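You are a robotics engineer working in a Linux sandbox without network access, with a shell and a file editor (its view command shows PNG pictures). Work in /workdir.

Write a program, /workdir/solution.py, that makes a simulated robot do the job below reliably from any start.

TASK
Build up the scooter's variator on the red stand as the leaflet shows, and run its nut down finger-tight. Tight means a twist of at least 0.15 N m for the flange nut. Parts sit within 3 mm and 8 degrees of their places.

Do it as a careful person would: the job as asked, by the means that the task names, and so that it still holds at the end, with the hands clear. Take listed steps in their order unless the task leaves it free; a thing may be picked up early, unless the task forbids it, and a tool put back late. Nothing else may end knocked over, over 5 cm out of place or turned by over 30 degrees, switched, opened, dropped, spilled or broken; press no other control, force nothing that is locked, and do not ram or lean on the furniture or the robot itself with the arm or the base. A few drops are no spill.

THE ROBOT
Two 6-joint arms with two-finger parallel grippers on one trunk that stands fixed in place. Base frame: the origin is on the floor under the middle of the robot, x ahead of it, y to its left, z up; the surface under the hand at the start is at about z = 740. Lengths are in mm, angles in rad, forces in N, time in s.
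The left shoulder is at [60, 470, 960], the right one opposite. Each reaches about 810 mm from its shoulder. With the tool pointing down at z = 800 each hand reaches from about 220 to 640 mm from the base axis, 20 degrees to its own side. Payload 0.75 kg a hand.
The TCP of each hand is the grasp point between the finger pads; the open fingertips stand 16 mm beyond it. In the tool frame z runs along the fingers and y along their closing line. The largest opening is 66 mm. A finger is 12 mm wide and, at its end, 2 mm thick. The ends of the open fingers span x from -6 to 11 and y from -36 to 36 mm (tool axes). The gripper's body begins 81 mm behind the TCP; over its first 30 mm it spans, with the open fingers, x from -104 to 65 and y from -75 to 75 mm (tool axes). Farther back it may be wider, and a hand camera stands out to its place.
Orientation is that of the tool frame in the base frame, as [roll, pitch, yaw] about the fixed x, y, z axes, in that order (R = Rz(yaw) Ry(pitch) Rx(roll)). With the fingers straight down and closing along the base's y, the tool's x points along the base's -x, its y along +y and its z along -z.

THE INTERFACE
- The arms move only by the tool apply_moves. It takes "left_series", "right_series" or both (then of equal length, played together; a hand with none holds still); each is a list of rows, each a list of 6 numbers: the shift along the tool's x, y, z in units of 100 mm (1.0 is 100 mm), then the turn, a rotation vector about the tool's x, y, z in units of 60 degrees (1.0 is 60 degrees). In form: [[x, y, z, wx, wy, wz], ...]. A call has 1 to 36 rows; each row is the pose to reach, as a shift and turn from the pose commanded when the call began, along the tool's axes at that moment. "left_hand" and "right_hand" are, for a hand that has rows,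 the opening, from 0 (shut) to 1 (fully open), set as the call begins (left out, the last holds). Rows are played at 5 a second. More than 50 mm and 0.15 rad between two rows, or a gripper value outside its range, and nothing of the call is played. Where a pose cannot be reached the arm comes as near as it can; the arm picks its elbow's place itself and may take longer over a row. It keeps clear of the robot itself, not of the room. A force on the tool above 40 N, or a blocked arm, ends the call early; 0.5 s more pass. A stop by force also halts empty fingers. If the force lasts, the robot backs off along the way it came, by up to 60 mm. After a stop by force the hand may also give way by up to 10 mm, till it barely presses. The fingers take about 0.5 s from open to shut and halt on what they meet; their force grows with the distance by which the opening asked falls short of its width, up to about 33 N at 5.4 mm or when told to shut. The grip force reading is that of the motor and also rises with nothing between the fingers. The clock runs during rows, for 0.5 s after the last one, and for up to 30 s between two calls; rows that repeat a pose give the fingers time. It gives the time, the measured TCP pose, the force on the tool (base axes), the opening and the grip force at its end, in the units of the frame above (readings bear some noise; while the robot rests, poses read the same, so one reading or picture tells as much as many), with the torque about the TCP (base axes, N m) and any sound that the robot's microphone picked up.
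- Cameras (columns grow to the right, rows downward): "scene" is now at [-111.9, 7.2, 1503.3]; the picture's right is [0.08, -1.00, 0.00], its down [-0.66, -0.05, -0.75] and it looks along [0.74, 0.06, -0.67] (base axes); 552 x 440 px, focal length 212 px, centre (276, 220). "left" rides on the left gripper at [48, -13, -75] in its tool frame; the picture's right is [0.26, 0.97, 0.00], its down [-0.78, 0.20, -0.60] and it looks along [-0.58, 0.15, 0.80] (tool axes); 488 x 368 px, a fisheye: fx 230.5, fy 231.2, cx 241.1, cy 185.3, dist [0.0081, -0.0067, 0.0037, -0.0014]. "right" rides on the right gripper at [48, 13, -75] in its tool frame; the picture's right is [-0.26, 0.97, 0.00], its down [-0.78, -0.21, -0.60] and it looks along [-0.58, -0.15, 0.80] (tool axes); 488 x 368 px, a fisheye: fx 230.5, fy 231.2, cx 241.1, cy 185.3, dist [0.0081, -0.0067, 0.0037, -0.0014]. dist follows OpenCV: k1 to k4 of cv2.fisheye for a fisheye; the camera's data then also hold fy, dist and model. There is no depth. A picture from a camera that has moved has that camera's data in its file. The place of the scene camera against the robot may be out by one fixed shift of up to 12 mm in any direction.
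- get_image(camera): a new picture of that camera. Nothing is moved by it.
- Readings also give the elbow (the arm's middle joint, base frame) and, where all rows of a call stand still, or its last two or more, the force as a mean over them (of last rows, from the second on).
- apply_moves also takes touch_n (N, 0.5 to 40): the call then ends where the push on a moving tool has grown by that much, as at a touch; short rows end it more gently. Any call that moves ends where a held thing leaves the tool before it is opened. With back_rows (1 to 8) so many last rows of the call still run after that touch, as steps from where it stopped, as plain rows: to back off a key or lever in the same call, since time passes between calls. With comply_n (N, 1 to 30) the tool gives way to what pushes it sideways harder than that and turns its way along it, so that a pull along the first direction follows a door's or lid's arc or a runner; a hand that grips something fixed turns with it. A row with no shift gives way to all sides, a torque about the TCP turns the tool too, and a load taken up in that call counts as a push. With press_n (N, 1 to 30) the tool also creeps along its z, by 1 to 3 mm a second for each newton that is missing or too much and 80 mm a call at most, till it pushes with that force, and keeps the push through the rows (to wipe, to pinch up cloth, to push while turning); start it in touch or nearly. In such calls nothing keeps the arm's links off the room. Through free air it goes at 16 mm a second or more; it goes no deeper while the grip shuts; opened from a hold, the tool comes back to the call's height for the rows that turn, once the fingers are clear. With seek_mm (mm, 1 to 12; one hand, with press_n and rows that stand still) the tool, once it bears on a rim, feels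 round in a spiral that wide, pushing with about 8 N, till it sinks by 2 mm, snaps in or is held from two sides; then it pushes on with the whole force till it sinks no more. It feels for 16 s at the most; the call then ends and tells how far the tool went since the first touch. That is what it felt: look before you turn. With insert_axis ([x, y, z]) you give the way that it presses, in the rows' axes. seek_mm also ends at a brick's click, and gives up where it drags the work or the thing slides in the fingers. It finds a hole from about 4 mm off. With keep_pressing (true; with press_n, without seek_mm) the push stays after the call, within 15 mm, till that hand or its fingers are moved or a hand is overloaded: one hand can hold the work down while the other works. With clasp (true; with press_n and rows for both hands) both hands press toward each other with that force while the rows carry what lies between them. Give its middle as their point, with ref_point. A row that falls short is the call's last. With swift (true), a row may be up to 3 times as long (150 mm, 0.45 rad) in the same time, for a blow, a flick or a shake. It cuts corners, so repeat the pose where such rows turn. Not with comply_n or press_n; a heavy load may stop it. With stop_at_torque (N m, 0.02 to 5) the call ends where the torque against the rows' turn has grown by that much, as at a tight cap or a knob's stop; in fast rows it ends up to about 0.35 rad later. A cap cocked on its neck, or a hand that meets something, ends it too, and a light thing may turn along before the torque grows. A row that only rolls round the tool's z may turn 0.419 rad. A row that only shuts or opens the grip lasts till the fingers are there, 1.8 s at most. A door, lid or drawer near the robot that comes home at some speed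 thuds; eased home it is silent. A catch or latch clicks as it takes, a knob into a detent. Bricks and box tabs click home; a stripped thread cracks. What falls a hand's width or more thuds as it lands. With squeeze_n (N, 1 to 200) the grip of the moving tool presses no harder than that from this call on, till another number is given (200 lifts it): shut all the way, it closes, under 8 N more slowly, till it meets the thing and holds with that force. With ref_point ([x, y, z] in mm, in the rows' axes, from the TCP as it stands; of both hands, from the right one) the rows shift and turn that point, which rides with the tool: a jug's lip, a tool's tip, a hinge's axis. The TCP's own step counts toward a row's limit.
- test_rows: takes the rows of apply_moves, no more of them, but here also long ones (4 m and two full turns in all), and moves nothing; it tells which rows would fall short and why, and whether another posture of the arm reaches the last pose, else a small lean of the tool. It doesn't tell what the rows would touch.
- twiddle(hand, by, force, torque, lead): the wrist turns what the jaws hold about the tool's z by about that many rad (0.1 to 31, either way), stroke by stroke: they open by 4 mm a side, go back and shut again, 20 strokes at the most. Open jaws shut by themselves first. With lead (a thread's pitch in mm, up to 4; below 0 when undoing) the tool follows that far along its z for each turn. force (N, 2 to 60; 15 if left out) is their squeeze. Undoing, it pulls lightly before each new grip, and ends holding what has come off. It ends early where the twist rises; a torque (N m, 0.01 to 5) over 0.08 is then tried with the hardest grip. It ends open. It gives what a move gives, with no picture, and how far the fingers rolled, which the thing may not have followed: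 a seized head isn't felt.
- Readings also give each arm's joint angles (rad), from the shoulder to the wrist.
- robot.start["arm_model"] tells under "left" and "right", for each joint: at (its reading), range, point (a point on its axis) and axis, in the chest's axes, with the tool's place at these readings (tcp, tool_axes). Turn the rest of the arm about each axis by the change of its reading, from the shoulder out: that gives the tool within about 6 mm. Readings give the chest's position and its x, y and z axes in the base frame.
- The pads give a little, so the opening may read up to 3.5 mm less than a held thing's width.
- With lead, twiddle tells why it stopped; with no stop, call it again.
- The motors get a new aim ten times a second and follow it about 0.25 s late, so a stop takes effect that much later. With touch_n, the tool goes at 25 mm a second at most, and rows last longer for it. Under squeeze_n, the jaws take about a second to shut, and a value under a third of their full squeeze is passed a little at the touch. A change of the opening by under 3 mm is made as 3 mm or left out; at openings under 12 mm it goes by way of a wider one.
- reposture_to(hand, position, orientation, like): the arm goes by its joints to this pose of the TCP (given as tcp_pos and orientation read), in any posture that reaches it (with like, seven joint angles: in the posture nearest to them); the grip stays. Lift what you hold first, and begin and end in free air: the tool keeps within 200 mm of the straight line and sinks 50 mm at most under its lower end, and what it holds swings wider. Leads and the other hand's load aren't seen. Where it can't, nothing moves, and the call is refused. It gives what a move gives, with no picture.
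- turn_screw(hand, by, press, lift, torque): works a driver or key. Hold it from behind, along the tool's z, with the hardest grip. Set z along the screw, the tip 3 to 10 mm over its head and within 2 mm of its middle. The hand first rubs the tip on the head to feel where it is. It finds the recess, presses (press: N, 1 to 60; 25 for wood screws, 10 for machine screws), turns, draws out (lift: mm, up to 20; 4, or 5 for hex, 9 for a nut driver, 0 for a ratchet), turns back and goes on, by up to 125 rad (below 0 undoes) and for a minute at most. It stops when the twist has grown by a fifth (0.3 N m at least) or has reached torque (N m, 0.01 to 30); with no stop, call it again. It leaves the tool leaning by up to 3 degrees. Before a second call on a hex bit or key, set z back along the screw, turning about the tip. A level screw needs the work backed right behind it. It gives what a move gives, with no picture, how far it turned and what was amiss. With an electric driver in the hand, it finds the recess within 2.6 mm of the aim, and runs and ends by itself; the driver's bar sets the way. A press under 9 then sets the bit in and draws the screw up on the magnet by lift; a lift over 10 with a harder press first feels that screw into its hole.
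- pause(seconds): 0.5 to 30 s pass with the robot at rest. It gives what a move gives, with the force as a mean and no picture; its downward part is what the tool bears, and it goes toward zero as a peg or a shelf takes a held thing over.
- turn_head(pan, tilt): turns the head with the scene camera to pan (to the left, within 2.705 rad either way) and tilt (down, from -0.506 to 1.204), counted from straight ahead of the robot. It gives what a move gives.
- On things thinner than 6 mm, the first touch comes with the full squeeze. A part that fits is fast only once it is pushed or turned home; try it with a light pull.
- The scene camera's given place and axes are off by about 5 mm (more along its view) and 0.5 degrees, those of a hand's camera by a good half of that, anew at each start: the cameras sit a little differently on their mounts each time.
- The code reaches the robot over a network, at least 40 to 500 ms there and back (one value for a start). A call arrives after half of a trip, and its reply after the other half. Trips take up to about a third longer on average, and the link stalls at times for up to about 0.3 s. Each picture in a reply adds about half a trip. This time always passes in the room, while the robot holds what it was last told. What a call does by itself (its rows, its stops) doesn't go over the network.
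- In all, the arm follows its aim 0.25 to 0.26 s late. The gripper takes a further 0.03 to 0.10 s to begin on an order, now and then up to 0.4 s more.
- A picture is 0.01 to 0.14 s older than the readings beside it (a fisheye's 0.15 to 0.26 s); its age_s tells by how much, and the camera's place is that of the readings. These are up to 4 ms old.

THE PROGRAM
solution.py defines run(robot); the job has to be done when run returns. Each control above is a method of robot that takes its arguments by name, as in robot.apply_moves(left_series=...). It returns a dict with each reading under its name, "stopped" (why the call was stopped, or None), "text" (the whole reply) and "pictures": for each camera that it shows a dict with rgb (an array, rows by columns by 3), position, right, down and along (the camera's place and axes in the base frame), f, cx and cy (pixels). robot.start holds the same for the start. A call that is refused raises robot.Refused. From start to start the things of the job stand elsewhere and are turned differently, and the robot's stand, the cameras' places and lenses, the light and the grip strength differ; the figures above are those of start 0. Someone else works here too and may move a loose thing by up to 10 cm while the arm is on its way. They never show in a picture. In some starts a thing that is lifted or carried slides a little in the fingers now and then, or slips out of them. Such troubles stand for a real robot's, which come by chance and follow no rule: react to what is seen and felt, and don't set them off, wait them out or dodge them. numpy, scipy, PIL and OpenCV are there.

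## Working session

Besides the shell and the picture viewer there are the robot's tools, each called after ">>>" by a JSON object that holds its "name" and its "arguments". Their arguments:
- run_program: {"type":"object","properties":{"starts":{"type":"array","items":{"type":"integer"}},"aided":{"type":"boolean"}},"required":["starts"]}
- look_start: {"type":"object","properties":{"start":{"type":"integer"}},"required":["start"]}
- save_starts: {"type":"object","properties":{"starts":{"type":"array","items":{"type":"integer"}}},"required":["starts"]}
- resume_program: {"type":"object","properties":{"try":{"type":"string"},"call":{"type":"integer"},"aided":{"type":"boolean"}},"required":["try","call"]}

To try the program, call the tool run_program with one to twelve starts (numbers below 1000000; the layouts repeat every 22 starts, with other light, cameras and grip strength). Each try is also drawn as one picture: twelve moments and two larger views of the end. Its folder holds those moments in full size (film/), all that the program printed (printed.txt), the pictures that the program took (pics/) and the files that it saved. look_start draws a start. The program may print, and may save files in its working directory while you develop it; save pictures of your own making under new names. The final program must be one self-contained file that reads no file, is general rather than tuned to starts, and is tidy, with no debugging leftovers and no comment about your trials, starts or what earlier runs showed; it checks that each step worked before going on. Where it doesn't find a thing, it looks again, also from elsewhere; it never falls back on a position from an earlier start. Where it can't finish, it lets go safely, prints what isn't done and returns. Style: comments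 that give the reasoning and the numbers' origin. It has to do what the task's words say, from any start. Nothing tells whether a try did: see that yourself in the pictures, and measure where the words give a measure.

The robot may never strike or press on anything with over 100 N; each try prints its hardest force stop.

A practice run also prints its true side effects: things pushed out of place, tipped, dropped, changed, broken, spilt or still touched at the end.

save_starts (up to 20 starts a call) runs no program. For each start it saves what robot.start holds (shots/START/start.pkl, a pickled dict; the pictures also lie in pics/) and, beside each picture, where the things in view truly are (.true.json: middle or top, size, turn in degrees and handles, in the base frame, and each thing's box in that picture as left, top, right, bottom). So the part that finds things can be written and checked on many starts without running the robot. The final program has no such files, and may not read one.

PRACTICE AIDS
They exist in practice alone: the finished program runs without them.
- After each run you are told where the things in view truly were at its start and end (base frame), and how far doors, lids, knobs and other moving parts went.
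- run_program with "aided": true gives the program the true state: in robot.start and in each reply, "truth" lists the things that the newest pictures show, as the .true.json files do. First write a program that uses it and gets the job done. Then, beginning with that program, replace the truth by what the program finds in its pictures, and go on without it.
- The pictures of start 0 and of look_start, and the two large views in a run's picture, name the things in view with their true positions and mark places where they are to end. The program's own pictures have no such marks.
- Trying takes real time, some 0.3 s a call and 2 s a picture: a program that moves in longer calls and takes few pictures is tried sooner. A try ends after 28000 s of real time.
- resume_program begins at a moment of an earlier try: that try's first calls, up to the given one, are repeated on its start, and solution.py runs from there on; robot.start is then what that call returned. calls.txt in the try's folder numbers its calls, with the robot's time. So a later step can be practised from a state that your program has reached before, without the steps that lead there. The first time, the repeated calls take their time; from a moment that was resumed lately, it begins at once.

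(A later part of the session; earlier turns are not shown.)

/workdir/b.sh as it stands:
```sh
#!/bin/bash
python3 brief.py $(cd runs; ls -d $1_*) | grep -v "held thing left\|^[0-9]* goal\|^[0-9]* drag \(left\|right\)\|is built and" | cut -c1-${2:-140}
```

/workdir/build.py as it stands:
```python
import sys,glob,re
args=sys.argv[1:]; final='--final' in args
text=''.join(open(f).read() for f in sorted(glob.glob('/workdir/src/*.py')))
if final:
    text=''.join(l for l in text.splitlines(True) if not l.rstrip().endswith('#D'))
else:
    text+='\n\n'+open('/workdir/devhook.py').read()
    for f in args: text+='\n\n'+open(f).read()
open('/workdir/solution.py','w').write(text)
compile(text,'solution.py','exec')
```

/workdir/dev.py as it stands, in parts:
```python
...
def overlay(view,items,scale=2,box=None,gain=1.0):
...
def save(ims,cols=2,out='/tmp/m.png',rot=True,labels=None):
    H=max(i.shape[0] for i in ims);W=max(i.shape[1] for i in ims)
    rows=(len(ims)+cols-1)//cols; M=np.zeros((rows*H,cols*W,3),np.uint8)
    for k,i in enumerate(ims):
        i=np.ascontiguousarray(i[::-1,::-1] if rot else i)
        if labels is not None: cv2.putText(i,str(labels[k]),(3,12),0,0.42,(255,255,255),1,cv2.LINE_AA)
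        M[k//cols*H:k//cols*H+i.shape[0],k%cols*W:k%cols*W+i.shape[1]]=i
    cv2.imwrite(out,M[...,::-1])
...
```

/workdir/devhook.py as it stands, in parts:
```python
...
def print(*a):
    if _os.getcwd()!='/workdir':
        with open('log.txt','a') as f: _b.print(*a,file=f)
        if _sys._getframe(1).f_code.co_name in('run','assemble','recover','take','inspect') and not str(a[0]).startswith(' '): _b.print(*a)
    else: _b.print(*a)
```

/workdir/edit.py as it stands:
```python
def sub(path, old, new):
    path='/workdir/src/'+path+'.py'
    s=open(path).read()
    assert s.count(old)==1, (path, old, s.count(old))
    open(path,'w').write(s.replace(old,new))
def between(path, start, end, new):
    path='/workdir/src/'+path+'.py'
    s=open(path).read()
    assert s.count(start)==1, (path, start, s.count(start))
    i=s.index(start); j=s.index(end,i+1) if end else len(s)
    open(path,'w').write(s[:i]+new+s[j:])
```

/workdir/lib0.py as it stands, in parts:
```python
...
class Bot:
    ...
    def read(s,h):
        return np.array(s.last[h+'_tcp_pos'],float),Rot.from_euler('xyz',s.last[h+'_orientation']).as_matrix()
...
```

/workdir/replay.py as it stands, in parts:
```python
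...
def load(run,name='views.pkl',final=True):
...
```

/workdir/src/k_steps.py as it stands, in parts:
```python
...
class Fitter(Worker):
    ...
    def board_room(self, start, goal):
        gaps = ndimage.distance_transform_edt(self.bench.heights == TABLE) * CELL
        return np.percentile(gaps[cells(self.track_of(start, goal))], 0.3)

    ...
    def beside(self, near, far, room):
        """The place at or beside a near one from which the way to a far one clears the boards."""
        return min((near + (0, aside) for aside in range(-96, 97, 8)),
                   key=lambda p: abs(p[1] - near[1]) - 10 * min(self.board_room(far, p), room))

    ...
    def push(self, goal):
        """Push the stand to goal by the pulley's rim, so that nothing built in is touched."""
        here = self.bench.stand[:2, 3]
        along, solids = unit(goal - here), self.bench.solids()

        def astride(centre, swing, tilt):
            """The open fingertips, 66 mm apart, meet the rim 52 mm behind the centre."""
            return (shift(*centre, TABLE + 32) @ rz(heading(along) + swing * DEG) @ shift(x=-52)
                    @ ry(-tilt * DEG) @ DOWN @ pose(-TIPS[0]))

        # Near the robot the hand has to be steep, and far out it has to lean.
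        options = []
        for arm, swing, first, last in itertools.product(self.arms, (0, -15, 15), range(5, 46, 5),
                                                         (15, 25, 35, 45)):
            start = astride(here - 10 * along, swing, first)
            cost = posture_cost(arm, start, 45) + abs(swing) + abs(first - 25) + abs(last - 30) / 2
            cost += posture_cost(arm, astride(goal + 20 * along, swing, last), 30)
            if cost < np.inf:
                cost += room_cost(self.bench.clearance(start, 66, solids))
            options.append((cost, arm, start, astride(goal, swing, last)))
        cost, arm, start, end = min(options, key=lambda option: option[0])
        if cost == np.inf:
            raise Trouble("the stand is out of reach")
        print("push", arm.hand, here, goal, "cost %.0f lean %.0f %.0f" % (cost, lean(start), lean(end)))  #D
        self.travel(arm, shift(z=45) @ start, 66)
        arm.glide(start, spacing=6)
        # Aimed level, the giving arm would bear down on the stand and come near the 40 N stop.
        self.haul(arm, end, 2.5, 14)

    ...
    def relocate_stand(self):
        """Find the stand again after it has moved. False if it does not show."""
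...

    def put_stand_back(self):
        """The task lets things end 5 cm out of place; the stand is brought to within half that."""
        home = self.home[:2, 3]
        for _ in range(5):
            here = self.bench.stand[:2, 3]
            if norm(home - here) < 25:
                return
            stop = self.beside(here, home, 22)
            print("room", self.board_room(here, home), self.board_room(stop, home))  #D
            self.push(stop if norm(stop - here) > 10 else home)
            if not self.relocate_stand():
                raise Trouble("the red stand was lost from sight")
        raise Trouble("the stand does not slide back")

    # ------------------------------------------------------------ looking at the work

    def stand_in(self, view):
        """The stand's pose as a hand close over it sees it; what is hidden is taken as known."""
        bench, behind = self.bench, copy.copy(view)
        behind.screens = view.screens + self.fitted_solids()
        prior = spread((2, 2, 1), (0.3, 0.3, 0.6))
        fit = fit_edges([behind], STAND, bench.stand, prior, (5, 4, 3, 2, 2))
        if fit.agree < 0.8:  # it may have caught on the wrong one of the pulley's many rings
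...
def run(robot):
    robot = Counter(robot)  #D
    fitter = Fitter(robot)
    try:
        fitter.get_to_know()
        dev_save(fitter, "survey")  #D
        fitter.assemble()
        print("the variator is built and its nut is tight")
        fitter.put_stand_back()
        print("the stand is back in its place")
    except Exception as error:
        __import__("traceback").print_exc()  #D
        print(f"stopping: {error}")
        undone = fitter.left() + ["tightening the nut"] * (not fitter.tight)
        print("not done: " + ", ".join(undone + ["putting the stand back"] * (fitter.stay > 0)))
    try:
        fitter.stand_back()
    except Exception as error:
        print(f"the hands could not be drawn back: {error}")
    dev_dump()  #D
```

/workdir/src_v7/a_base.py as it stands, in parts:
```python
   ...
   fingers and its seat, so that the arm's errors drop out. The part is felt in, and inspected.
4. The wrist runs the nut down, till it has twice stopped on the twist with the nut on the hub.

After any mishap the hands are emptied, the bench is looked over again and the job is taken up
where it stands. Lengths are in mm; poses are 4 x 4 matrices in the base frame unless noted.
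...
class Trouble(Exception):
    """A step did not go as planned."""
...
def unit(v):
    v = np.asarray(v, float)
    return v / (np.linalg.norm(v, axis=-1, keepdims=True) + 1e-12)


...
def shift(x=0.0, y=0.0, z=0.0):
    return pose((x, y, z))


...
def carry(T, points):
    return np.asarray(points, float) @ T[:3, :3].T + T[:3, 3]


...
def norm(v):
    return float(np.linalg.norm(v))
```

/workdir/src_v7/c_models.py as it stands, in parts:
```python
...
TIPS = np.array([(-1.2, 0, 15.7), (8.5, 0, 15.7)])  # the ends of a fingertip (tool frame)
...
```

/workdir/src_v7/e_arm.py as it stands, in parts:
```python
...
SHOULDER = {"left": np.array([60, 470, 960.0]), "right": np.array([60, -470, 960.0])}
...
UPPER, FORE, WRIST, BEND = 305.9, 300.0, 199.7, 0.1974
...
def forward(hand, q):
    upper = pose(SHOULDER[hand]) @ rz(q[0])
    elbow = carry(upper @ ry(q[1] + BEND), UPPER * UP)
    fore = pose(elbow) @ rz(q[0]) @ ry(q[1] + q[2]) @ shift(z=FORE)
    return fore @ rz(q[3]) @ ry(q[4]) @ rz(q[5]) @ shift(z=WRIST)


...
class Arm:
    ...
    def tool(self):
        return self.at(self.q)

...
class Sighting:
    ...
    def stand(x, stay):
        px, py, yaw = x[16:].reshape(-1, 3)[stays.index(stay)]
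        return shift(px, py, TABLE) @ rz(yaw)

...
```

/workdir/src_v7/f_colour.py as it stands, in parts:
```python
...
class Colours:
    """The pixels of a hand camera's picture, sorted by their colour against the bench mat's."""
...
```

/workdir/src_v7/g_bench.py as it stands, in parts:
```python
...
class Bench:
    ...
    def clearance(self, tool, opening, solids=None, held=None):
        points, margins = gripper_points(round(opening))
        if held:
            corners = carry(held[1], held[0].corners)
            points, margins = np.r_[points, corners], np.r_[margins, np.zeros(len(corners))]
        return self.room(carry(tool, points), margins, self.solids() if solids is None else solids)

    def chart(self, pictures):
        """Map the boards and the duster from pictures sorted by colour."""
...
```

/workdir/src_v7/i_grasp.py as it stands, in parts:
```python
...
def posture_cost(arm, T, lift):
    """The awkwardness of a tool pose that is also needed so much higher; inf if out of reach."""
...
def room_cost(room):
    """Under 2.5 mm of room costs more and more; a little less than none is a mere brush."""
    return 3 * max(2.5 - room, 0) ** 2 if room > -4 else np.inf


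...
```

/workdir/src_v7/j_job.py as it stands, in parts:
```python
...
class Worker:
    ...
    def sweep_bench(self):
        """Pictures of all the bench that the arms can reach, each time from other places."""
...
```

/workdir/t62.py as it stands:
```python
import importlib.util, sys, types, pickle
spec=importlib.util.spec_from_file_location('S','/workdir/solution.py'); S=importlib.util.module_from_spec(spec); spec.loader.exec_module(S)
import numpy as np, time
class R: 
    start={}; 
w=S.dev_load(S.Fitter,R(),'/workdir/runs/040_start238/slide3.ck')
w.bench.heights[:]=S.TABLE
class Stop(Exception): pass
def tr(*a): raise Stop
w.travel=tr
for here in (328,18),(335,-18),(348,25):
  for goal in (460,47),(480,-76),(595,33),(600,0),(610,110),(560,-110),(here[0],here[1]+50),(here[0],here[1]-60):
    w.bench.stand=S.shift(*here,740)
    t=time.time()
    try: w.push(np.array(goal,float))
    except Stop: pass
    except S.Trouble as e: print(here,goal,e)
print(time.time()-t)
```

```bash
cd /workdir && cat > /tmp/ed.py <<'EOF'
exec(open('/workdir/edit.py').read())
between('k_steps','''        # Near the robot the hand has to be steep''','''        print("push", arm.hand''','''        # Near the robot the hand has to be steep. Far out it leans, which keeps the arm from full
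        # stretch, where its joints' friction adds most to the force that is read.
        options = []
        for arm, swing, first, last in itertools.product(self.arms, (0, -15, 15), range(5, 46, 5),
                                                         (25, 35, 45)):
            start, end = astride(here - 10 * along, swing, first), astride(goal, swing, last)
            stretch = norm(carry(end, (0, 0, -WRIST)) - SHOULDER[arm.hand])
            cost = (posture_cost(arm, start, 45) + posture_cost(arm, shift(*20 * along) @ end, 30)
                    + abs(swing) + abs(first - 25) + last / 4 + max(stretch - 490, 0) / 3)
            if cost < np.inf:
                cost += room_cost(self.bench.clearance(start, 66, solids))
            options.append((cost, arm, start, end))
        cost, arm, start, end = min(options, key=lambda option: option[0])
        if cost == np.inf:
            raise Trouble("the stand is out of reach")
''')
between('k_steps','''    def put_stand_back(self):''','''    # ------------------------------------------------------------ looking at the work''','''    def put_stand_back(self):
        """The task lets things end 5 cm out of place; the stand is brought to within 3 cm."""
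        home = self.home[:2, 3]
        # The boards are loose and may have been nudged, so they are mapped anew.
        self.bench.chart([Colours(view) for view in self.sweep_bench()])
        for _ in range(8):
            here = self.bench.stand[:2, 3]
            if norm(home - here) < 30:
                return
            stop = self.beside(here, home, 22)
            print("room", self.board_room(here, home), self.board_room(stop, home))  #D
            self.push(stop if norm(stop - here) > 10 else home - 12 * unit(home - here))
            if not self.relocate_stand():
                raise Trouble("the red stand was lost from sight")
        raise Trouble("the stand does not slide back")

''')
sub('k_steps','''"not done: " +''','''"not done: " +''')
sub('a_base','''4. The wrist runs the nut down, till it has twice stopped on the twist with the nut on the hub.
''','''4. The wrist runs the nut down, till it has twice stopped on the twist with the nut on the hub.
5. The stand is pushed back to where it stood.
''')
EOF
python3 /tmp/ed.py; python3 build.py; python3 t62.py
```

```text
push left [328.  18.] [460.  47.] cost 32 lean 15 35
push left [328.  18.] [480. -76.] cost 25 lean 20 45
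push left [328.  18.] [595.  33.] cost 52 lean 15 45
push left [328.  18.] [600.   0.] cost 58 lean 15 45
push left [328.  18.] [610. 110.] cost 47 lean 15 45
push right [328.  18.] [ 560. -110.] cost 48 lean 15 45
push right [328.  18.] [328.  68.] cost 9 lean 25 25
push left [328.  18.] [328. -42.] cost 10 lean 25 25
push right [335. -18.] [460.  47.] cost 20 lean 20 35
push right [335. -18.] [480. -76.] cost 30 lean 20 25
push right [335. -18.] [595.  33.] cost 58 lean 20 45
push right [335. -18.] [600.   0.] cost 53 lean 20 45
push left [335. -18.] [610. 110.] cost 56 lean 15 45
push right [335. -18.] [ 560. -110.] cost 39 lean 20 35
push right [335. -18.] [335.  32.] cost 10 lean 25 25
push left [335. -18.] [335. -78.] cost 9 lean 25 25
push left [348.  25.] [460.  47.] cost 21 lean 25 35
push left [348.  25.] [480. -76.] cost 23 lean 25 45
push left [348.  25.] [595.  33.] cost 41 lean 25 45
push left [348.  25.] [600.   0.] cost 47 lean 25 45
push left [348.  25.] [610. 110.] cost 42 lean 20 45
push right [348.  25.] [ 560. -110.] cost 46 lean 25 35
push right [348.  25.] [348.  75.] cost 10 lean 25 25
push left [348.  25.] [348. -35.] cost 10 lean 25 25
0.08315420150756836
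```

```bash
cd /workdir && cat > /tmp/ed.py <<'EOF'
exec(open('/workdir/edit.py').read())
sub('k_steps','''            stop = self.beside(here, home, 22)
''','''            stop = here if self.board_room(here, home) > 15 else self.beside(here, home, 22)
''')
EOF
python3 /tmp/ed.py; python3 build.py
```

```text
(no output)
```

>>> {"name": "run_program", "arguments": {"starts": [244,246,251,255,259,261,262]}}

```text
start 244: the program ran to its end; ended at 1344 s after 599 calls; force stops 0; side effects: none; picture: runs/046_start244/film.png
truly, at the start (base frame, mm): variator pulley middle [502.0, -59.0, 781.0], turned 19.0 degrees; steel boss middle [554.0, 81.0, 768.0], turned -152.0 degrees; ramp plate middle [548.0, -307.0, 761.0], turned -79.0 degrees; roller weight middle [416.0, 250.0, 747.0], turned 97.0 degrees; roller weight middle [514.0, -216.0, 759.0], turned 171.0 degrees; roller weight middle [496.0, 96.0, 759.0], turned 107.0 degrees; roller weight middle [390.0, -212.0, 747.0], turned 69.0 degrees; roller weight middle [667.0, 148.0, 747.0], turned -90.0 degrees; roller weight middle [668.0, -333.0, 747.0], turned 45.0 degrees; slide piece middle [500.0, 246.0, 758.0], turned -5.0 degrees; slide piece middle [445.0, 150.0, 758.0], turned -57.0 degrees; slide piece middle [563.0, 174.0, 758.0], turned 16.0 degrees; flange nut middle [659.0, -229.0, 752.0], turned 143.0 degrees; parts board middle [540.0, 165.0, 748.0], turned -90.0 degrees; duster middle [509.0, 407.0, 759.0], its own corners [[434.0, 466.0, 769.0], [487.0, 412.0, 741.0], [467.0, 349.0, 741.0], [581.0, 481.0, 741.0]], 28% lying open; parts board middle [540.0, -285.0, 748.0], turned -90.0 degrees
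truly, at the end (base frame, mm): variator pulley middle [430.0, -71.0, 781.0], turned 16.0 degrees; ramp plate middle [430.0, -71.0, 799.0], turned -104.0 degrees; slide piece middle [418.0, -119.0, 797.0], turned -104.0 degrees; slide piece middle [477.0, -57.0, 797.0], turned 16.0 degrees; slide piece middle [393.0, -37.0, 797.0], turned 136.0 degrees; flange nut middle [430.0, -71.0, 812.0], turned 62.0 degrees; duster middle [509.0, 407.0, 759.0], its own corners [[434.0, 466.0, 769.0], [487.0, 412.0, 741.0], [467.0, 349.0, 741.0], [581.0, 481.0, 741.0]], 28% lying open; parts board middle [540.0, -285.0, 748.0], turned -90.0 degrees; parts board middle [540.0, 165.0, 748.0], turned -90.0 degrees
the variator is built and its nut is tight
the stand is back in its place

start 246: the program ran to its end; ended at 1294 s after 545 calls; force stops 0; side effects: none; picture: runs/046_start246/film.png
truly, at the start (base frame, mm): variator pulley middle [585.0, 30.0, 781.0], turned -143.0 degrees; steel boss middle [589.0, 301.0, 768.0], turned -103.0 degrees; ramp plate middle [472.0, -161.0, 762.0], turned 163.0 degrees; roller weight middle [609.0, 262.0, 759.0], turned 72.0 degrees; roller weight middle [579.0, -247.0, 759.0], turned -91.0 degrees; roller weight middle [525.0, 263.0, 759.0], turned 100.0 degrees; roller weight middle [587.0, -111.0, 759.0], turned -108.0 degrees; slide piece middle [569.0, 253.0, 758.0], turned -73.0 degrees; slide piece middle [531.0, 181.0, 758.0], turned -152.0 degrees; slide piece middle [455.0, 257.0, 758.0], turned 84.0 degrees; flange nut middle [593.0, -189.0, 755.0], turned -147.0 degrees; parts board middle [541.0, 265.0, 748.0], turned -92.0 degrees; parts board middle [540.0, -185.0, 748.0], turned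 -90.0 degrees; duster middle [509.0, 507.0, 759.0], its own corners [[434.0, 565.0, 769.0], [487.0, 512.0, 741.0], [467.0, 449.0, 741.0], [581.0, 580.0, 741.0]], 28% lying open
truly, at the end (base frame, mm): variator pulley middle [573.0, 28.0, 781.0], turned -135.0 degrees; ramp plate middle [573.0, 27.0, 799.0], turned -136.0 degrees; slide piece middle [620.0, 14.0, 797.0], turned -16.0 degrees; slide piece middle [537.0, -7.0, 797.0], turned -135.0 degrees; slide piece middle [560.0, 74.0, 797.0], turned 104.0 degrees; flange nut middle [573.0, 28.0, 812.0], turned -149.0 degrees; duster middle [509.0, 507.0, 759.0], its own corners [[434.0, 565.0, 769.0], [487.0, 512.0, 741.0], [467.0, 449.0, 741.0], [581.0, 580.0, 741.0]], 28% lying open; parts board middle [541.0, 265.0, 748.0], turned -92.0 degrees; parts board middle [540.0, -185.0, 748.0], turned -90.0 degrees
the variator is built and its nut is tight
the stand is back in its place

start 251: the program ran to its end; ended at 1448 s after 585 calls; force stops 0; side effects: none; picture: runs/046_start251/film.png
truly, at the start (base frame, mm): variator pulley middle [534.0, 74.0, 781.0], turned 3.0 degrees; steel boss middle [655.0, 277.0, 768.0], turned -151.0 degrees; ramp plate middle [510.0, -100.0, 763.0], turned -90.0 degrees; roller weight middle [419.0, -93.0, 747.0], turned 109.0 degrees; roller weight middle [415.0, 288.0, 747.0], turned -125.0 degrees; roller weight middle [636.0, -231.0, 759.0], turned -141.0 degrees; roller weight middle [435.0, -187.0, 759.0], turned -160.0 degrees; slide piece middle [445.0, 357.0, 758.0], turned -144.0 degrees; slide piece middle [421.0, 198.0, 750.0], turned -170.0 degrees; slide piece middle [551.0, 297.0, 758.0], turned 13.0 degrees; flange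 nut middle [536.0, -197.0, 755.0], turned -166.0 degrees; parts board middle [540.0, -135.0, 748.0], turned -90.0 degrees; duster middle [509.0, 557.0, 759.0], its own corners [[434.0, 615.0, 769.0], [487.0, 562.0, 741.0], [467.0, 499.0, 741.0], [581.0, 630.0, 741.0]], 28% lying open
truly, at the end (base frame, mm): variator pulley middle [521.0, 71.0, 781.0], turned 3.0 degrees; ramp plate middle [521.0, 71.0, 799.0], turned -117.0 degrees; slide piece middle [570.0, 73.0, 797.0], turned 3.0 degrees; slide piece middle [494.0, 112.0, 797.0], turned 123.0 degrees; slide piece middle [498.0, 28.0, 797.0], turned -117.0 degrees; flange nut middle [521.0, 71.0, 812.0], turned -131.0 degrees; duster middle [509.0, 557.0, 759.0], its own corners [[434.0, 615.0, 769.0], [487.0, 562.0, 741.0], [467.0, 499.0, 741.0], [581.0, 630.0, 741.0]], 28% lying open; parts board middle [545.0, 308.0, 748.0], turned -90.0 degrees; parts board middle [541.0, -135.0, 748.0], turned -90.0 degrees
the variator is built and its nut is tight
the stand is back in its place

start 255: the program ran to its end; ended at 1272 s after 572 calls; force stops 0; side effects: none; picture: runs/046_start255/film.png
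truly, at the start (base frame, mm): variator pulley middle [538.0, 78.0, 781.0], turned -94.0 degrees; steel boss middle [438.0, 270.0, 768.0], turned -26.0 degrees; ramp plate middle [520.0, -111.0, 763.0], turned 168.0 degrees; roller weight middle [607.0, -250.0, 759.0], turned 23.0 degrees; roller weight middle [598.0, 209.0, 759.0], turned 128.0 degrees; roller weight middle [609.0, -142.0, 759.0], turned -93.0 degrees; roller weight middle [518.0, 171.0, 747.0], turned -6.0 degrees; roller weight middle [545.0, -213.0, 759.0], turned 127.0 degrees; slide piece middle [637.0, 188.0, 746.0], turned -91.0 degrees; slide piece middle [513.0, 319.0, 758.0], turned 106.0 degrees; flange nut middle [424.0, -227.0, 755.0], turned -156.0 degrees; parts board middle [540.0, 315.0, 748.0], turned -90.0 degrees; parts board middle [534.0, -139.0, 748.0], turned -93.0 degrees; duster middle [509.0, 557.0, 759.0], its own corners [[434.0, 615.0, 769.0], [487.0, 562.0, 741.0], [467.0, 499.0, 741.0], [581.0, 630.0, 741.0]], 28% lying open
truly, at the end (base frame, mm): variator pulley middle [527.0, 73.0, 781.0], turned -104.0 degrees; ramp plate middle [527.0, 73.0, 799.0], turned 136.0 degrees; slide piece middle [574.0, 86.0, 797.0], turned 16.0 degrees; slide piece middle [515.0, 26.0, 797.0], turned -104.0 degrees; slide piece middle [492.0, 107.0, 797.0], turned 136.0 degrees; flange nut middle [527.0, 73.0, 812.0], turned -125.0 degrees; duster middle [509.0, 557.0, 759.0], its own corners [[434.0, 615.0, 769.0], [487.0, 562.0, 741.0], [467.0, 499.0, 741.0], [581.0, 630.0, 741.0]], 28% lying open; parts board middle [540.0, 315.0, 748.0], turned -90.0 degrees; parts board middle [534.0, -139.0, 748.0], turned -93.0 degrees
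the variator is built and its nut is tight
the stand is back in its place

start 259: the program ran to its end; ended at 1360 s after 611 calls; force stops 2, the hardest at 40 N; side effects: none; picture: runs/046_start259/film.png
truly, at the start (base frame, mm): variator pulley middle [530.0, 109.0, 781.0], turned -96.0 degrees; steel boss middle [492.0, 422.0, 768.0], turned 45.0 degrees; ramp plate middle [451.0, -70.0, 758.0], turned -157.0 degrees; roller weight middle [603.0, 286.0, 759.0], turned -120.0 degrees; roller weight middle [440.0, -209.0, 759.0], turned -117.0 degrees; roller weight middle [600.0, 211.0, 759.0], turned 138.0 degrees; roller weight middle [670.0, -184.0, 747.0], turned 40.0 degrees; roller weight middle [438.0, 232.0, 759.0], turned -70.0 degrees; roller weight middle [586.0, -241.0, 759.0], turned -171.0 degrees; slide piece middle [480.0, 214.0, 758.0], turned -64.0 degrees; slide piece middle [678.0, 379.0, 746.0], turned -29.0 degrees; slide piece middle [502.0, 375.0, 758.0], turned -8.0 degrees; flange nut middle [520.0, -235.0, 755.0], turned 56.0 degrees; parts board middle [541.0, -138.0, 748.0], turned -93.0 degrees; parts board middle [540.0, 315.0, 748.0], turned -90.0 degrees
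truly, at the end (base frame, mm): variator pulley middle [519.0, 93.0, 781.0], turned -102.0 degrees; ramp plate middle [519.0, 93.0, 799.0], turned -102.0 degrees; slide piece middle [566.0, 108.0, 797.0], turned 18.0 degrees; slide piece middle [483.0, 125.0, 797.0], turned 138.0 degrees; slide piece middle [509.0, 45.0, 797.0], turned -102.0 degrees; flange nut middle [519.0, 93.0, 812.0], turned 61.0 degrees; duster middle [509.0, 557.0, 759.0], its own corners [[434.0, 615.0, 769.0], [487.0, 562.0, 741.0], [467.0, 499.0, 741.0], [581.0, 630.0, 741.0]], 28% lying open; parts board middle [540.0, 315.0, 748.0], turned -90.0 degrees; parts board middle [535.0, -150.0, 748.0], turned -88.0 degrees
the variator is built and its nut is tight
the stand is back in its place

start 261: the program ran to its end; ended at 1388 s after 555 calls; force stops 0; side effects: none; picture: runs/046_start261/film.png
truly, at the start (base frame, mm): variator pulley middle [475.0, -76.0, 781.0], turned 176.0 degrees; steel boss middle [536.0, 66.0, 768.0], turned 14.0 degrees; ramp plate middle [467.0, -217.0, 762.0], turned 176.0 degrees; roller weight middle [434.0, 80.0, 759.0], turned -89.0 degrees; roller weight middle [503.0, -371.0, 759.0], turned -112.0 degrees; roller weight middle [627.0, 192.0, 759.0], turned 16.0 degrees; roller weight middle [682.0, -346.0, 747.0], turned -70.0 degrees; roller weight middle [640.0, 264.0, 759.0], turned -116.0 degrees; roller weight middle [694.0, -431.0, 750.0], turned -154.0 degrees; slide piece middle [587.0, 256.0, 758.0], turned -147.0 degrees; slide piece middle [553.0, 272.0, 758.0], turned -23.0 degrees; slide piece middle [573.0, 208.0, 758.0], turned -90.0 degrees; flange nut middle [542.0, -350.0, 755.0], turned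 -177.0 degrees; parts board middle [540.0, 165.0, 748.0], turned -90.0 degrees; parts board middle [540.0, -285.0, 748.0], turned -90.0 degrees; duster middle [509.0, 407.0, 759.0], its own corners [[434.0, 466.0, 769.0], [487.0, 412.0, 741.0], [467.0, 349.0, 741.0], [581.0, 481.0, 741.0]], 28% lying open
truly, at the end (base frame, mm): variator pulley middle [466.0, -76.0, 781.0], turned -177.0 degrees; ramp plate middle [466.0, -76.0, 799.0], turned -178.0 degrees; slide piece middle [492.0, -117.0, 797.0], turned -57.0 degrees; slide piece middle [488.0, -32.0, 797.0], turned 62.0 degrees; slide piece middle [415.0, -78.0, 797.0], turned -177.0 degrees; flange nut middle [466.0, -76.0, 812.0], turned -133.0 degrees; duster middle [509.0, 407.0, 759.0], its own corners [[434.0, 466.0, 769.0], [487.0, 412.0, 741.0], [467.0, 349.0, 741.0], [581.0, 481.0, 741.0]], 28% lying open; parts board middle [540.0, -285.0, 748.0], turned -90.0 degrees; parts board middle [540.0, 165.0, 748.0], turned -90.0 degrees
the variator is built and its nut is tight
the stand is back in its place

start 262: the program ran to its end; ended at 1244 s after 508 calls; force stops 0; side effects: none; picture: runs/046_start262/film.png
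truly, at the start (base frame, mm): variator pulley middle [586.0, 15.0, 781.0], turned -99.0 degrees; steel boss middle [578.0, 119.0, 768.0], turned 49.0 degrees; ramp plate middle [543.0, -192.0, 763.0], turned -44.0 degrees; roller weight middle [610.0, 298.0, 759.0], turned -154.0 degrees; roller weight middle [643.0, -120.0, 759.0], turned -178.0 degrees; roller weight middle [558.0, 313.0, 759.0], turned -47.0 degrees; roller weight middle [580.0, -295.0, 759.0], turned 29.0 degrees; roller weight middle [546.0, 272.0, 759.0], turned 23.0 degrees; roller weight middle [685.0, -182.0, 759.0], turned 18.0 degrees; slide piece middle [469.0, 166.0, 750.0], turned -165.0 degrees; slide piece middle [619.0, 226.0, 758.0], turned -170.0 degrees; slide piece middle [566.0, 202.0, 758.0], turned 129.0 degrees; flange nut middle [577.0, -335.0, 755.0], turned -159.0 degrees; parts board middle [590.0, 215.0, 748.0], turned -90.0 degrees; duster middle [559.0, 457.0, 759.0], its own corners [[484.0, 516.0, 769.0], [537.0, 462.0, 741.0], [517.0, 399.0, 741.0], [631.0, 531.0, 741.0]], 28% lying open
truly, at the end (base frame, mm): variator pulley middle [574.0, 9.0, 781.0], turned -98.0 degrees; ramp plate middle [574.0, 10.0, 799.0], turned 21.0 degrees; slide piece middle [535.0, 40.0, 797.0], turned 142.0 degrees; slide piece middle [567.0, -39.0, 797.0], turned -98.0 degrees; slide piece middle [620.0, 28.0, 797.0], turned 21.0 degrees; flange nut middle [574.0, 9.0, 812.0], turned -112.0 degrees; duster middle [559.0, 457.0, 759.0], its own corners [[484.0, 516.0, 769.0], [537.0, 462.0, 741.0], [517.0, 399.0, 741.0], [631.0, 531.0, 741.0]], 28% lying open; parts board middle [590.0, 215.0, 748.0], turned -90.0 degrees; parts board middle [589.0, -223.0, 748.0], turned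 -81.0 degrees
the variator is built and its nut is tight
the stand is back in its place
```

```bash
cd /workdir; for d in runs/046*; do echo == $d; sed -n '/is built/,$p' $d/log.txt | awk '/drag behind/{match($0,/\] [0-9]+ \(/); f=substr($0,RSTART+2,RLENGTH-4); printf "%s ", f; next} /calibrated/{next} {print ""; print}' | grep -v '^$' | cut -c1-130; done; ./b.sh 046 | cut -c1-160
```

```text
== runs/046_start244
the variator is built and its nut is tight
room 8.485281374238571 24.11337135965166
push left [331.2  13.4] [331.2 -26.6] cost 10 lean 25 25
29 34 31 
  stand in 155 left 0.88 211 (0.1 -0.1 -0.1 | -0.1 -0.3 0.1)
room 24.11337135965166 24.11337135965166
push left [332.4 -27.4] [428.9 -69.1] cost 21 lean 20 45
29 32 30 31 31 31 26 
  stand in 156 left 0.82 258 (-0.0 0.0 0.0 | 0.0 0.0 0.0)
the stand is back in its place
== runs/046_start246
the variator is built and its nut is tight
room 3.7542828970814055 15.0
push right [338.9  12.3] [338.9  52.3] cost 9 lean 25 25
31 35 32 
  stand in 137 right 0.76 192 (0.0 0.1 -0.1 | 0.1 0.0 0.0)
room 15.0 15.0
push left [341.7  48.6] [570.4  32.4] cost 34 lean 20 45
19 34 27 29 30 29 29 27 31 30 27 30 29 31 32 33 
  stand in 138 left 0.76 263 (0.1 -0.0 -0.0 | 0.0 -0.0 0.1)
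the stand is back in its place
== runs/046_start251
the variator is built and its nut is tight
room 0.0 24.0
push right [340.4  24.8] [340.4  56.8] cost 9 lean 25 25
32 32 33 
  stand in 146 right 0.86 208 (-0.0 -0.0 0.0 | 0.0 0.0 0.0)
room 21.0 21.0
push left [345.1  55. ] [521.9  72. ] cost 22 lean 20 45
19 30 27 28 25 36 27 25 25 26 24 28 
  stand in 147 left 0.81 255 (0.0 0.0 -0.0 | 0.0 -0.0 -0.0)
the stand is back in its place
== runs/046_start255
the variator is built and its nut is tight
room 0.0 24.0
push right [338.   17.3] [338.   73.3] cost 9 lean 25 25
33 31 35 34 
  stand in 145 right 0.71 236 (-1.2 -0.1 1.7 | 0.5 0.2 0.4)
room 20.655972436416757 20.655972436416757
push left [346.6  70.1] [523.8  81. ] cost 19 lean 20 35
19 29 29 31 26 27 25 29 28 28 29 30 
  stand in 146 left 0.84 204 (0.0 0.1 0.0 | 0.1 -0.0 -0.2)
the stand is back in its place
== runs/046_start259
the variator is built and its nut is tight
room 7.7868899396350635 24.0
push right [335.3   9. ] [335.3  33. ] cost 9 lean 25 25
30 32 
  stand in 148 right 0.84 208 (0.1 0.1 -0.0 | 0.1 -0.1 -0.1)
room 23.201461151639563 23.201461151639563
push left [336.5  30.3] [516.1  98.6] cost 30 lean 20 25
23 24 30 22 20 27 35 
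left arm stopped: stopped in row 5 (left hand): the force on the tool passed its limit at 40 N (the readings are from after the st
1 
  stand in 149 left 0.90 223 (0.0 0.0 -0.0 | -0.0 -0.1 -0.0)
room 21.129414485407032 21.129414485407032
push left [411.7  49.1] [516.4  97.9] cost 29 lean 25 25
25 24 27 23 19 39 
left arm stopped: stopped in row 5 (left hand): the force on the tool passed its limit at 40 N (the readings are from after the st
1 
  stand in 150 left 0.89 213 (0.0 0.2 0.1 | 0.2 -0.0 0.2)
room 24.0 24.0
push left [475.5  72.4] [517.   96.8] cost 35 lean 25 35
19 20 22 20 
  stand in 151 left 0.88 215 (0.1 0.1 0.0 | 0.2 -0.2 0.1)
the stand is back in its place
== runs/046_start261
the variator is built and its nut is tight
room 6.0 26.291665888335743
push left [340.3  14.3] [340.3 -17.7] cost 10 lean 25 25
29 34 30 
  stand in 140 left 0.88 212 (-0.0 0.1 0.0 | 0.1 0.1 -0.1)
room 25.173980447694877 25.173980447694877
push left [342.  -18.3] [466.6 -65.6] cost 29 lean 20 45
24 33 28 24 29 26 28 31 31 
  stand in 141 left 0.78 311 (0.0 0.0 -0.0 | 0.0 0.0 -0.0)
the stand is back in its place
== runs/046_start262
the variator is built and its nut is tight
room 18.0 18.0
push left [334.6   7.3] [572.7  18.2] cost 50 lean 15 45
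19 28 32 30 26 25 21 23 27 26 28 26 28 30 29 28 
  stand in 134 left 0.76 270 (-0.0 -0.0 -0.0 | -0.1 0.0 0.0)
the stand is back in its place
===== 046_start244 336
275 hold 129 w 20.8 0.81 0.87 126 (5.0 0.2 -0.7 | 0.6 0.8 -0.1)
317 room 8.485281374238571 24.11337135965166
318 push left [331.2  13.4] [331.2 -26.6] cost 10 lean 25 25
324 room 24.11337135965166 24.11337135965166
325 push left [332.4 -27.4] [428.9 -69.1] cost 21 lean 20 45
335 the stand is back in its place
plans b21 r93 r10 r106 r13 r18 r12 r101 r93 r16 r116 r13 p6 s3 s4 s11 n106 n2
===== 046_start246 313
91 pre-grasp 42 0.32 (5.1 -0.1 0.5 | -0.6 0.8 -0.6)
93 hold 43 w 18.8 0.65 0.71 62 (-0.9 -0.5 5.0 | -0.1 12.0 -0.1)
285 room 3.7542828970814055 15.0
286 push right [338.9  12.3] [338.9  52.3] cost 9 lean 25 25
292 room 15.0 15.0
293 push left [341.7  48.6] [570.4  32.4] cost 34 lean 20 45
312 the stand is back in its place
plans b2 r15 r12 r99 r93 r13 r17 r34 r22 p5 s3 s6 s6 n71 n2
===== 046_start251 333
89 examine 42 [('roller', '0.39', '[419.8 -94.4 747.1 | z -0.03 0.02 1.00 yaw 0.2]'), ('roller', '0.32', '[416.6 -96.6 756.3 | z -0.13 -0.07
91 pre-grasp 43 0.34 (-1.9 4.4 0.5 | 1.1 0.2 0.4)
225 feel (0, 0) over (-0.2 0.5 13.3 | 0.1 0.1 -0.2) top 9.0
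231 feel (1.8, 0) over (0.4 -0.2 12.1 | 0.2 -0.3 -0.2) top 9.0
272 stand in 123 right 0.86 235 (-0.6 5.0 1.0 | 0.3 -0.2 -0.3)
309 room 0.0 24.0
310 push right [340.4  24.8] [340.4  56.8] cost 9 lean 25 25
316 room 21.0 21.0
317 push left [345.1  55. ] [521.9  72. ] cost 22 lean 20 45
332 the stand is back in its place
plans b23 r98 r11 r206R r11 r11 r12 r22 r25 p9 s2 s5 s3 n2
===== 046_start255 326
69 hold 33 w 18.8 0.88 0.95 55 (0.8 -0.1 -0.7 | -0.2 11.6 -0.1)
140 feel (0, 0) over (-1.2 0.1 10.7 | -0.1 0.3 0.3) top 7.0
144 feel (0, 1.6) over (-0.2 -0.4 10.5 | -0.2 0.2 0.1) top 7.0
207 forgetting green [633.3 191.6 748. ] in view 94
301 room 0.0 24.0
302 push right [338.   17.3] [338.   73.3] cost 9 lean 25 25
309 room 20.655972436416757 20.655972436416757
310 push left [346.6  70.1] [523.8  81. ] cost 19 lean 20 35
325 the stand is back in its place
plans b0 r95 r11 r14 r15 r18 r18 r46 p9 s3 s199 s100 s5 s8 n2
===== 046_start259 345
189 stand in 89 left 0.67 186 (-0.2 -0.1 -0.1 | -0.0 0.2 0.0)
212 stand in 98 left 0.60 167 (-0.5 0.3 -0.0 | -0.1 0.2 0.2)
213 feel (0, 0) over (-0.1 -0.1 14.0 | -0.1 0.0 -0.2) top 9.0
305 room 7.7868899396350635 24.0
306 push right [335.3   9. ] [335.3  33. ] cost 9 lean 25 25
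311 room 23.201461151639563 23.201461151639563
312 push left [336.5  30.3] [516.1  98.6] cost 30 lean 20 25
314 drag behind [13.1  4.5 -0. ] [-23.3, 1.4, 4.8] 24 (-13.1 -4.5 5.6 | -0.4 2.6 -0.9)
318 drag behind [11.7  8.1 -0. ] [-23.5, -7.5, 10.8] 27 (-11.7 -8.1 12.9 | -1.6 2.1 -2.2)
319 drag behind [15.2 11.4 -0. ] [-33.6, 4.4, 6.9] 35 (-15.2 -11.4 12.0 | -1.2 2.1 -4.0)
320 left arm stopped: stopped in row 5 (left hand): the force on the tool passed its limit at 40 N (the readings are from after the stop); t
321 drag behind [29.3 16.8 -0. ] [-0.7, 0.2, 0.7] 1 (-29.3 -16.8 12.2 | -1.5 2.7 -3.9)
324 room 21.129414485407032 21.129414485407032
325 push left [411.7  49.1] [516.4  97.9] cost 29 lean 25 25
327 drag behind [11.1  5.9 -0. ] [-23.2, 6.6, 2.6] 24 (-11.1 -5.9 6.1 | -0.8 2.1 -1.2)
332 left arm stopped: stopped in row 5 (left hand): the force on the tool passed its limit at 40 N (the readings are from after the stop); t
333 drag behind [22.9 14.8 -0. ] [0.5, -1.1, 0.2] 1 (-22.9 -14.8 14.6 | -1.6 1.6 -2.5)
336 room 24.0 24.0
337 push left [475.5  72.4] [517.   96.8] cost 35 lean 25 35
344 the stand is back in its place
plans p65 b0 r11 r12 r15 r20 r21 r106 r30 p1 s4 s4 s196 s113 s2 n3
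===== 046_start261 304
126 pre-grasp 63 0.67 (4.1 -1.4 -1.8 | -0.6 -2.7 -0.0)
283 room 6.0 26.291665888335743
284 push left [340.3  14.3] [340.3 -17.7] cost 10 lean 25 25
290 room 25.173980447694877 25.173980447694877
291 push left [342.  -18.3] [466.6 -65.6] cost 29 lean 20 45
303 the stand is back in its place
plans b17 r13 r12 r25 r74 r14 r105 r18 r39 p6 s4 s10 s14 n1
===== 046_start262 291
29 stand in 18 left 0.66 671 (0.0 -1.8 0.0 | -0.3 0.0 -0.1)
123 feel (0, 0) over (-0.0 -0.3 11.9 | -0.0 -0.2 -0.0) top 7.0
270 room 18.0 18.0
271 push left [334.6   7.3] [572.7  18.2] cost 50 lean 15 45
290 the stand is back in its place
plans b19 r12 r13 r12 r21 r34 r29 p4 s8 s8 s33 n1
```

```bash
cd /workdir && head -42 runs/046_start244/log.txt | cut -c1-260; grep -h "^discover" runs/034_start222/log.txt | cut -c1-400
```

```text
left fingers [-5.3  0.   4.   0.  -0.1 -0.2] [1.0, 1.0, 1.0, 1.0, 0.99, 1.0]
right fingers [ 4.4 -2.9 -3.2 -0.1  0.2 -0.3] [1.0, 0.99, 1.0, 0.97, 0.98, 0.97]
discover [(np.float32(0.19), '[460.2 47.1 738.8 | z 0.04 -0.08 1.00 yaw 105.9]'), (np.float32(0.87), '[505.6 -54.1 727.7 | z -0.02 -0.04 1.00 yaw 18.5]'), (np.float32(0.34), '[504.5 -55.1 729.6 | z -0.02 -0.04 1.00 yaw 17.9]'), (np.float32(0.78), '[507.1 -59.4
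  stand in 12 left 0.84 715 (-1.1 -0.3 -0.1 | 1.4 -2.2 4.2)
  stand in 13 left 0.86 703 (-5.3 -1.1 -5.1 | 1.5 -1.9 3.4)
  stand in 14 left 0.84 729 (-7.2 1.4 -10.3 | 2.1 -1.3 3.9)
  stand in 15 right 0.86 749 (-10.5 0.3 -0.1 | -0.1 -1.0 -0.3)
  stand in 16 right 0.84 734 (-11.5 5.4 2.5 | 1.8 1.4 1.1)
  stand in 17 right 0.90 717 (-4.2 -0.6 -1.6 | -0.8 -0.8 -0.4)
marks [ 3.6 -1.3  1.7  0.5  1.7 -1.4]
calibrated [ 0.6 -0.3 -0.1 -2.4  0.1  0.1  1.  -0.7 -0.8 -0.1  0.1  1.   0.5 -5.8  1.3  0.8] rms 0.68 6
  stand in 12 left 0.84 715 (0.2 -0.0 -0.3 | 0.1 -0.1 0.1)
  stand in 13 left 0.86 702 (0.3 -0.2 -0.6 | -0.1 -0.2 0.1)
  stand in 14 left 0.84 729 (-0.0 -0.2 0.1 | 0.1 0.0 0.0)
  stand in 15 right 0.86 749 (0.0 0.2 0.2 | 0.3 -0.0 0.0)
  stand in 16 right 0.84 734 (-0.1 -0.1 0.2 | -0.3 -0.0 -0.1)
  stand in 17 right 0.90 716 (-0.0 -0.1 -0.5 | -0.3 0.1 -0.1)
  stand in 3 left 0.46 336 (3.1 -9.6 9.6 | -0.9 1.4 0.0)
  stand in 9 right 0.50 151 (4.0 14.2 -7.8 | 2.2 1.2 -1.0)
  stand in 10 right 0.90 859 (-0.9 0.7 0.8 | -0.0 0.3 0.0)
  stand in 11 right 0.83 679 (0.1 2.2 0.1 | 0.2 -0.1 -0.1)
calibrated [ 0.6 -0.3 -0.1 -2.5  0.2  0.3  1.2 -0.8 -0.7 -0.2  0.2  0.9  0.4 -5.3  1.4  0.4] rms 0.77 8
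leaflet -1.5 705.8215247946017 -371.566043904917 78.44273975321883
   plate [545.9 -310.3 761.1 | z 0.02 -0.11 0.99 yaw 40.4] 0.73 0.66 [0.43, 0.46, 0.55, 0.56, 0.69]
   plate [545.9 -310.3 761.1 | z 0.02 -0.11 0.99 yaw 40.4] 0.73 0.67 [0.43, 0.47, 0.55, 0.56, 0.72]
   boss [552.8 77.0 767.8 | z 0.01 -0.02 1.00 yaw 1.0] 0.81 0.78 [0.6, 0.64, 0.65, 0.67, 0.68, 0.68, 0.73, 0.74, 0.74, 0.77]
   boss [553.7 74.2 760.3 | z 0.01 -0.05 1.00 yaw -0.5] 0.80 0.75 [0.07, 0.26, 0.33, 0.4, 0.42, 0.44, 0.5, 0.63, 0.7, 0.78]
[('plate', [546.0, -310.0, 761.0]), ('boss', [553.0, 77.0, 768.0]), ('yellow', [514.0, -221.0, 757.0]), ('yellow', [415.0, 248.0, 748.0]), ('yellow', [664.0, -336.0, 748.0]), ('yellow', [652.0, -229.0, 757.0]), ('yellow', [387.0, -214.0, 748.0]), ('yellow', [6
CHECKPOINT survey call 43 cpu 33
goal [335.  18.] [335. -14.] blocking []
drag right [335. -14.] lean 0
  stand in 18 right 0.93 699 (-0.1 0.2 0.2 | 0.0 0.2 0.0)
  drag behind [-4.3  4.2 -0. ] [17.6, 4.9, -3.9] 19 (4.3 -4.2 0.6 | -0.9 -1.1 -1.7)
  drag behind [-2.   0.7 -0. ] [21.0, 7.0, -7.9] 24 (2.0 -0.7 1.2 | -0.8 -1.0 -1.8)
  drag behind [-2.3 -1.2 -0. ] [17.4, 2.8, -5.2] 18 (2.3 1.2 1.9 | -0.8 -1.4 -1.7)
  drag behind [-1.2 -2.1 -0. ] [16.7, 3.7, -7.0] 18 (1.2 2.1 2.0 | -0.6 -1.3 -1.8)
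  stand in 19 right 0.88 748 (0.0 -0.0 0.0 | -0.0 -0.0 -0.0)
calibrated [ 0.6 -0.3 -0.1 -2.5  0.2  0.3  1.2 -0.9 -0.6 -0.1  0.2  0.9  0.3 -5.3  1.5  0.4] rms 0.73 10
goal [335.  18.] [335.  18.] blocking []
drag left [335.  18.] lean 0
  stand in 20 left 0.90 751 (-0.7 -0.4 0.2 | 0.2 -0.1 0.2)
  drag behind [ 3.  -2.4 -0. ] [7.1, -25.5, -9.8] 28 (-3.0 2.4 0.5 | -0.7 0.1 -0.6)
discover [(np.float32(0.13), '[460.5 48.3 735.8 | z 0.05 -0.10 0.99 yaw 14.4]'), (np.float32(0.79), '[505.7 -54.6 726.5 | z -0.03 -0.04 1.00 yaw 18.9]'), (np.float32(0.36), '[506.1 -57.0 727.0 | z -0.03 -0.05 1.00 yaw 17.8]'), (np.float32(0.73), '[507.9 -60.2 735.6 | z -0.03 -0.04 1.00 yaw 17.7]'), (np.float32(0.23), '[573.0 -154.8 740.9 | z 0.03 0.06 1.00 yaw 53.5]'), (np.float32(0.28), '[523.3 -
```

View /workdir/runs/046_start244/film.png

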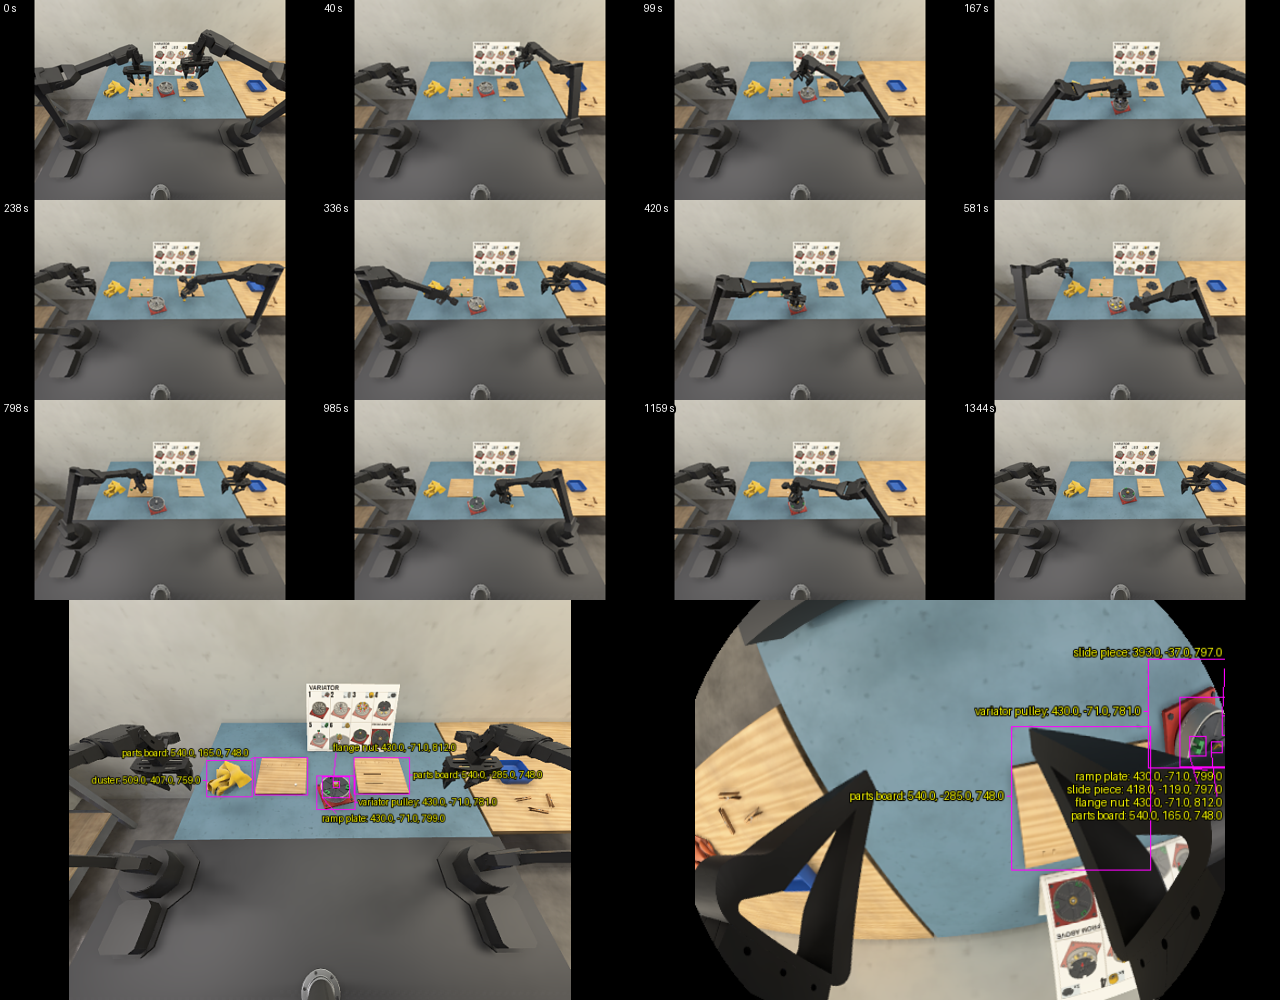

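```bash
cd /workdir && grep -h "^discover" runs/046_start244/log.txt | tr '(' '\n' | grep yaw | cut -c1-90; cat > t64.py <<'EOF'
from replay import *
arms,V=load('046_start244')
for v in V[:12]: print(v.index,v.arm.hand,v.call,v.tool[:3,3])
L=pickle.load(open('runs/046_start244/lags.pkl','rb'))
print([round(min(carry(forward(l['hand'],q),TIPS[0])[2] for q in l['commands'])) for l in L[:14]])
save([overlay(v,[],1) for v in V[8:12]],cols=2,labels=[8,9,10,11])
EOF
python3 t64.py
```

```text
0.19), '[460.2 47.1 738.8 | z 0.04 -0.08 1.00 yaw 105.9]'), 
0.87), '[505.6 -54.1 727.7 | z -0.02 -0.04 1.00 yaw 18.5]'), 
0.34), '[504.5 -55.1 729.6 | z -0.02 -0.04 1.00 yaw 17.9]'), 
0.78), '[507.1 -59.4 736.6 | z -0.02 -0.04 1.00 yaw 17.7]'), 
0.24), '[591.8 -141.8 734.3 | z -0.00 -0.02 1.00 yaw 144.5]'), 
0.23), '[525.2 -77.3 715.6 | z -0.01 0.01 1.00 yaw 68.4]'), 
0.17), '[526.1 -51.9 739.3 | z -0.00 0.00 1.00 yaw 14.2]'), 
0.2), '[597.9 -227.0 736.3 | z -0.02 0.04 1.00 yaw 10.5]'), 
0.9), '[449.1 -69.5 740.5 | z -0.00 0.00 1.00 yaw 14.4]'), 
0.81), '[445.6 -79.0 741.5 | z -0.01 -0.01 1.00 yaw 14.4]')]
0 left 3 [289.23 367.09 915.72]
1 left 5 [449.3  399.39 915.55]
2 left 7 [599.71 341.36 917.17]
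3 left 9 [586.39 127.11 914.56]
4 left 13 [441.11 149.61 917.93]
5 left 15 [300.61 110.2  917.49]
6 right 18 [ 288.42 -375.69  912.94]
7 right 20 [ 447.72 -405.75  915.36]
8 right 22 [ 599.46 -347.43  914.25]
9 right 24 [ 587.82 -134.    911.65]
10 right 26 [ 441.81 -156.67  914.83]
11 right 28 [ 302.22 -115.48  914.73]
[904, 902, 902, 905, 950, 905, 915, 915, 898, 898, 904, 906, 906, 917]
```

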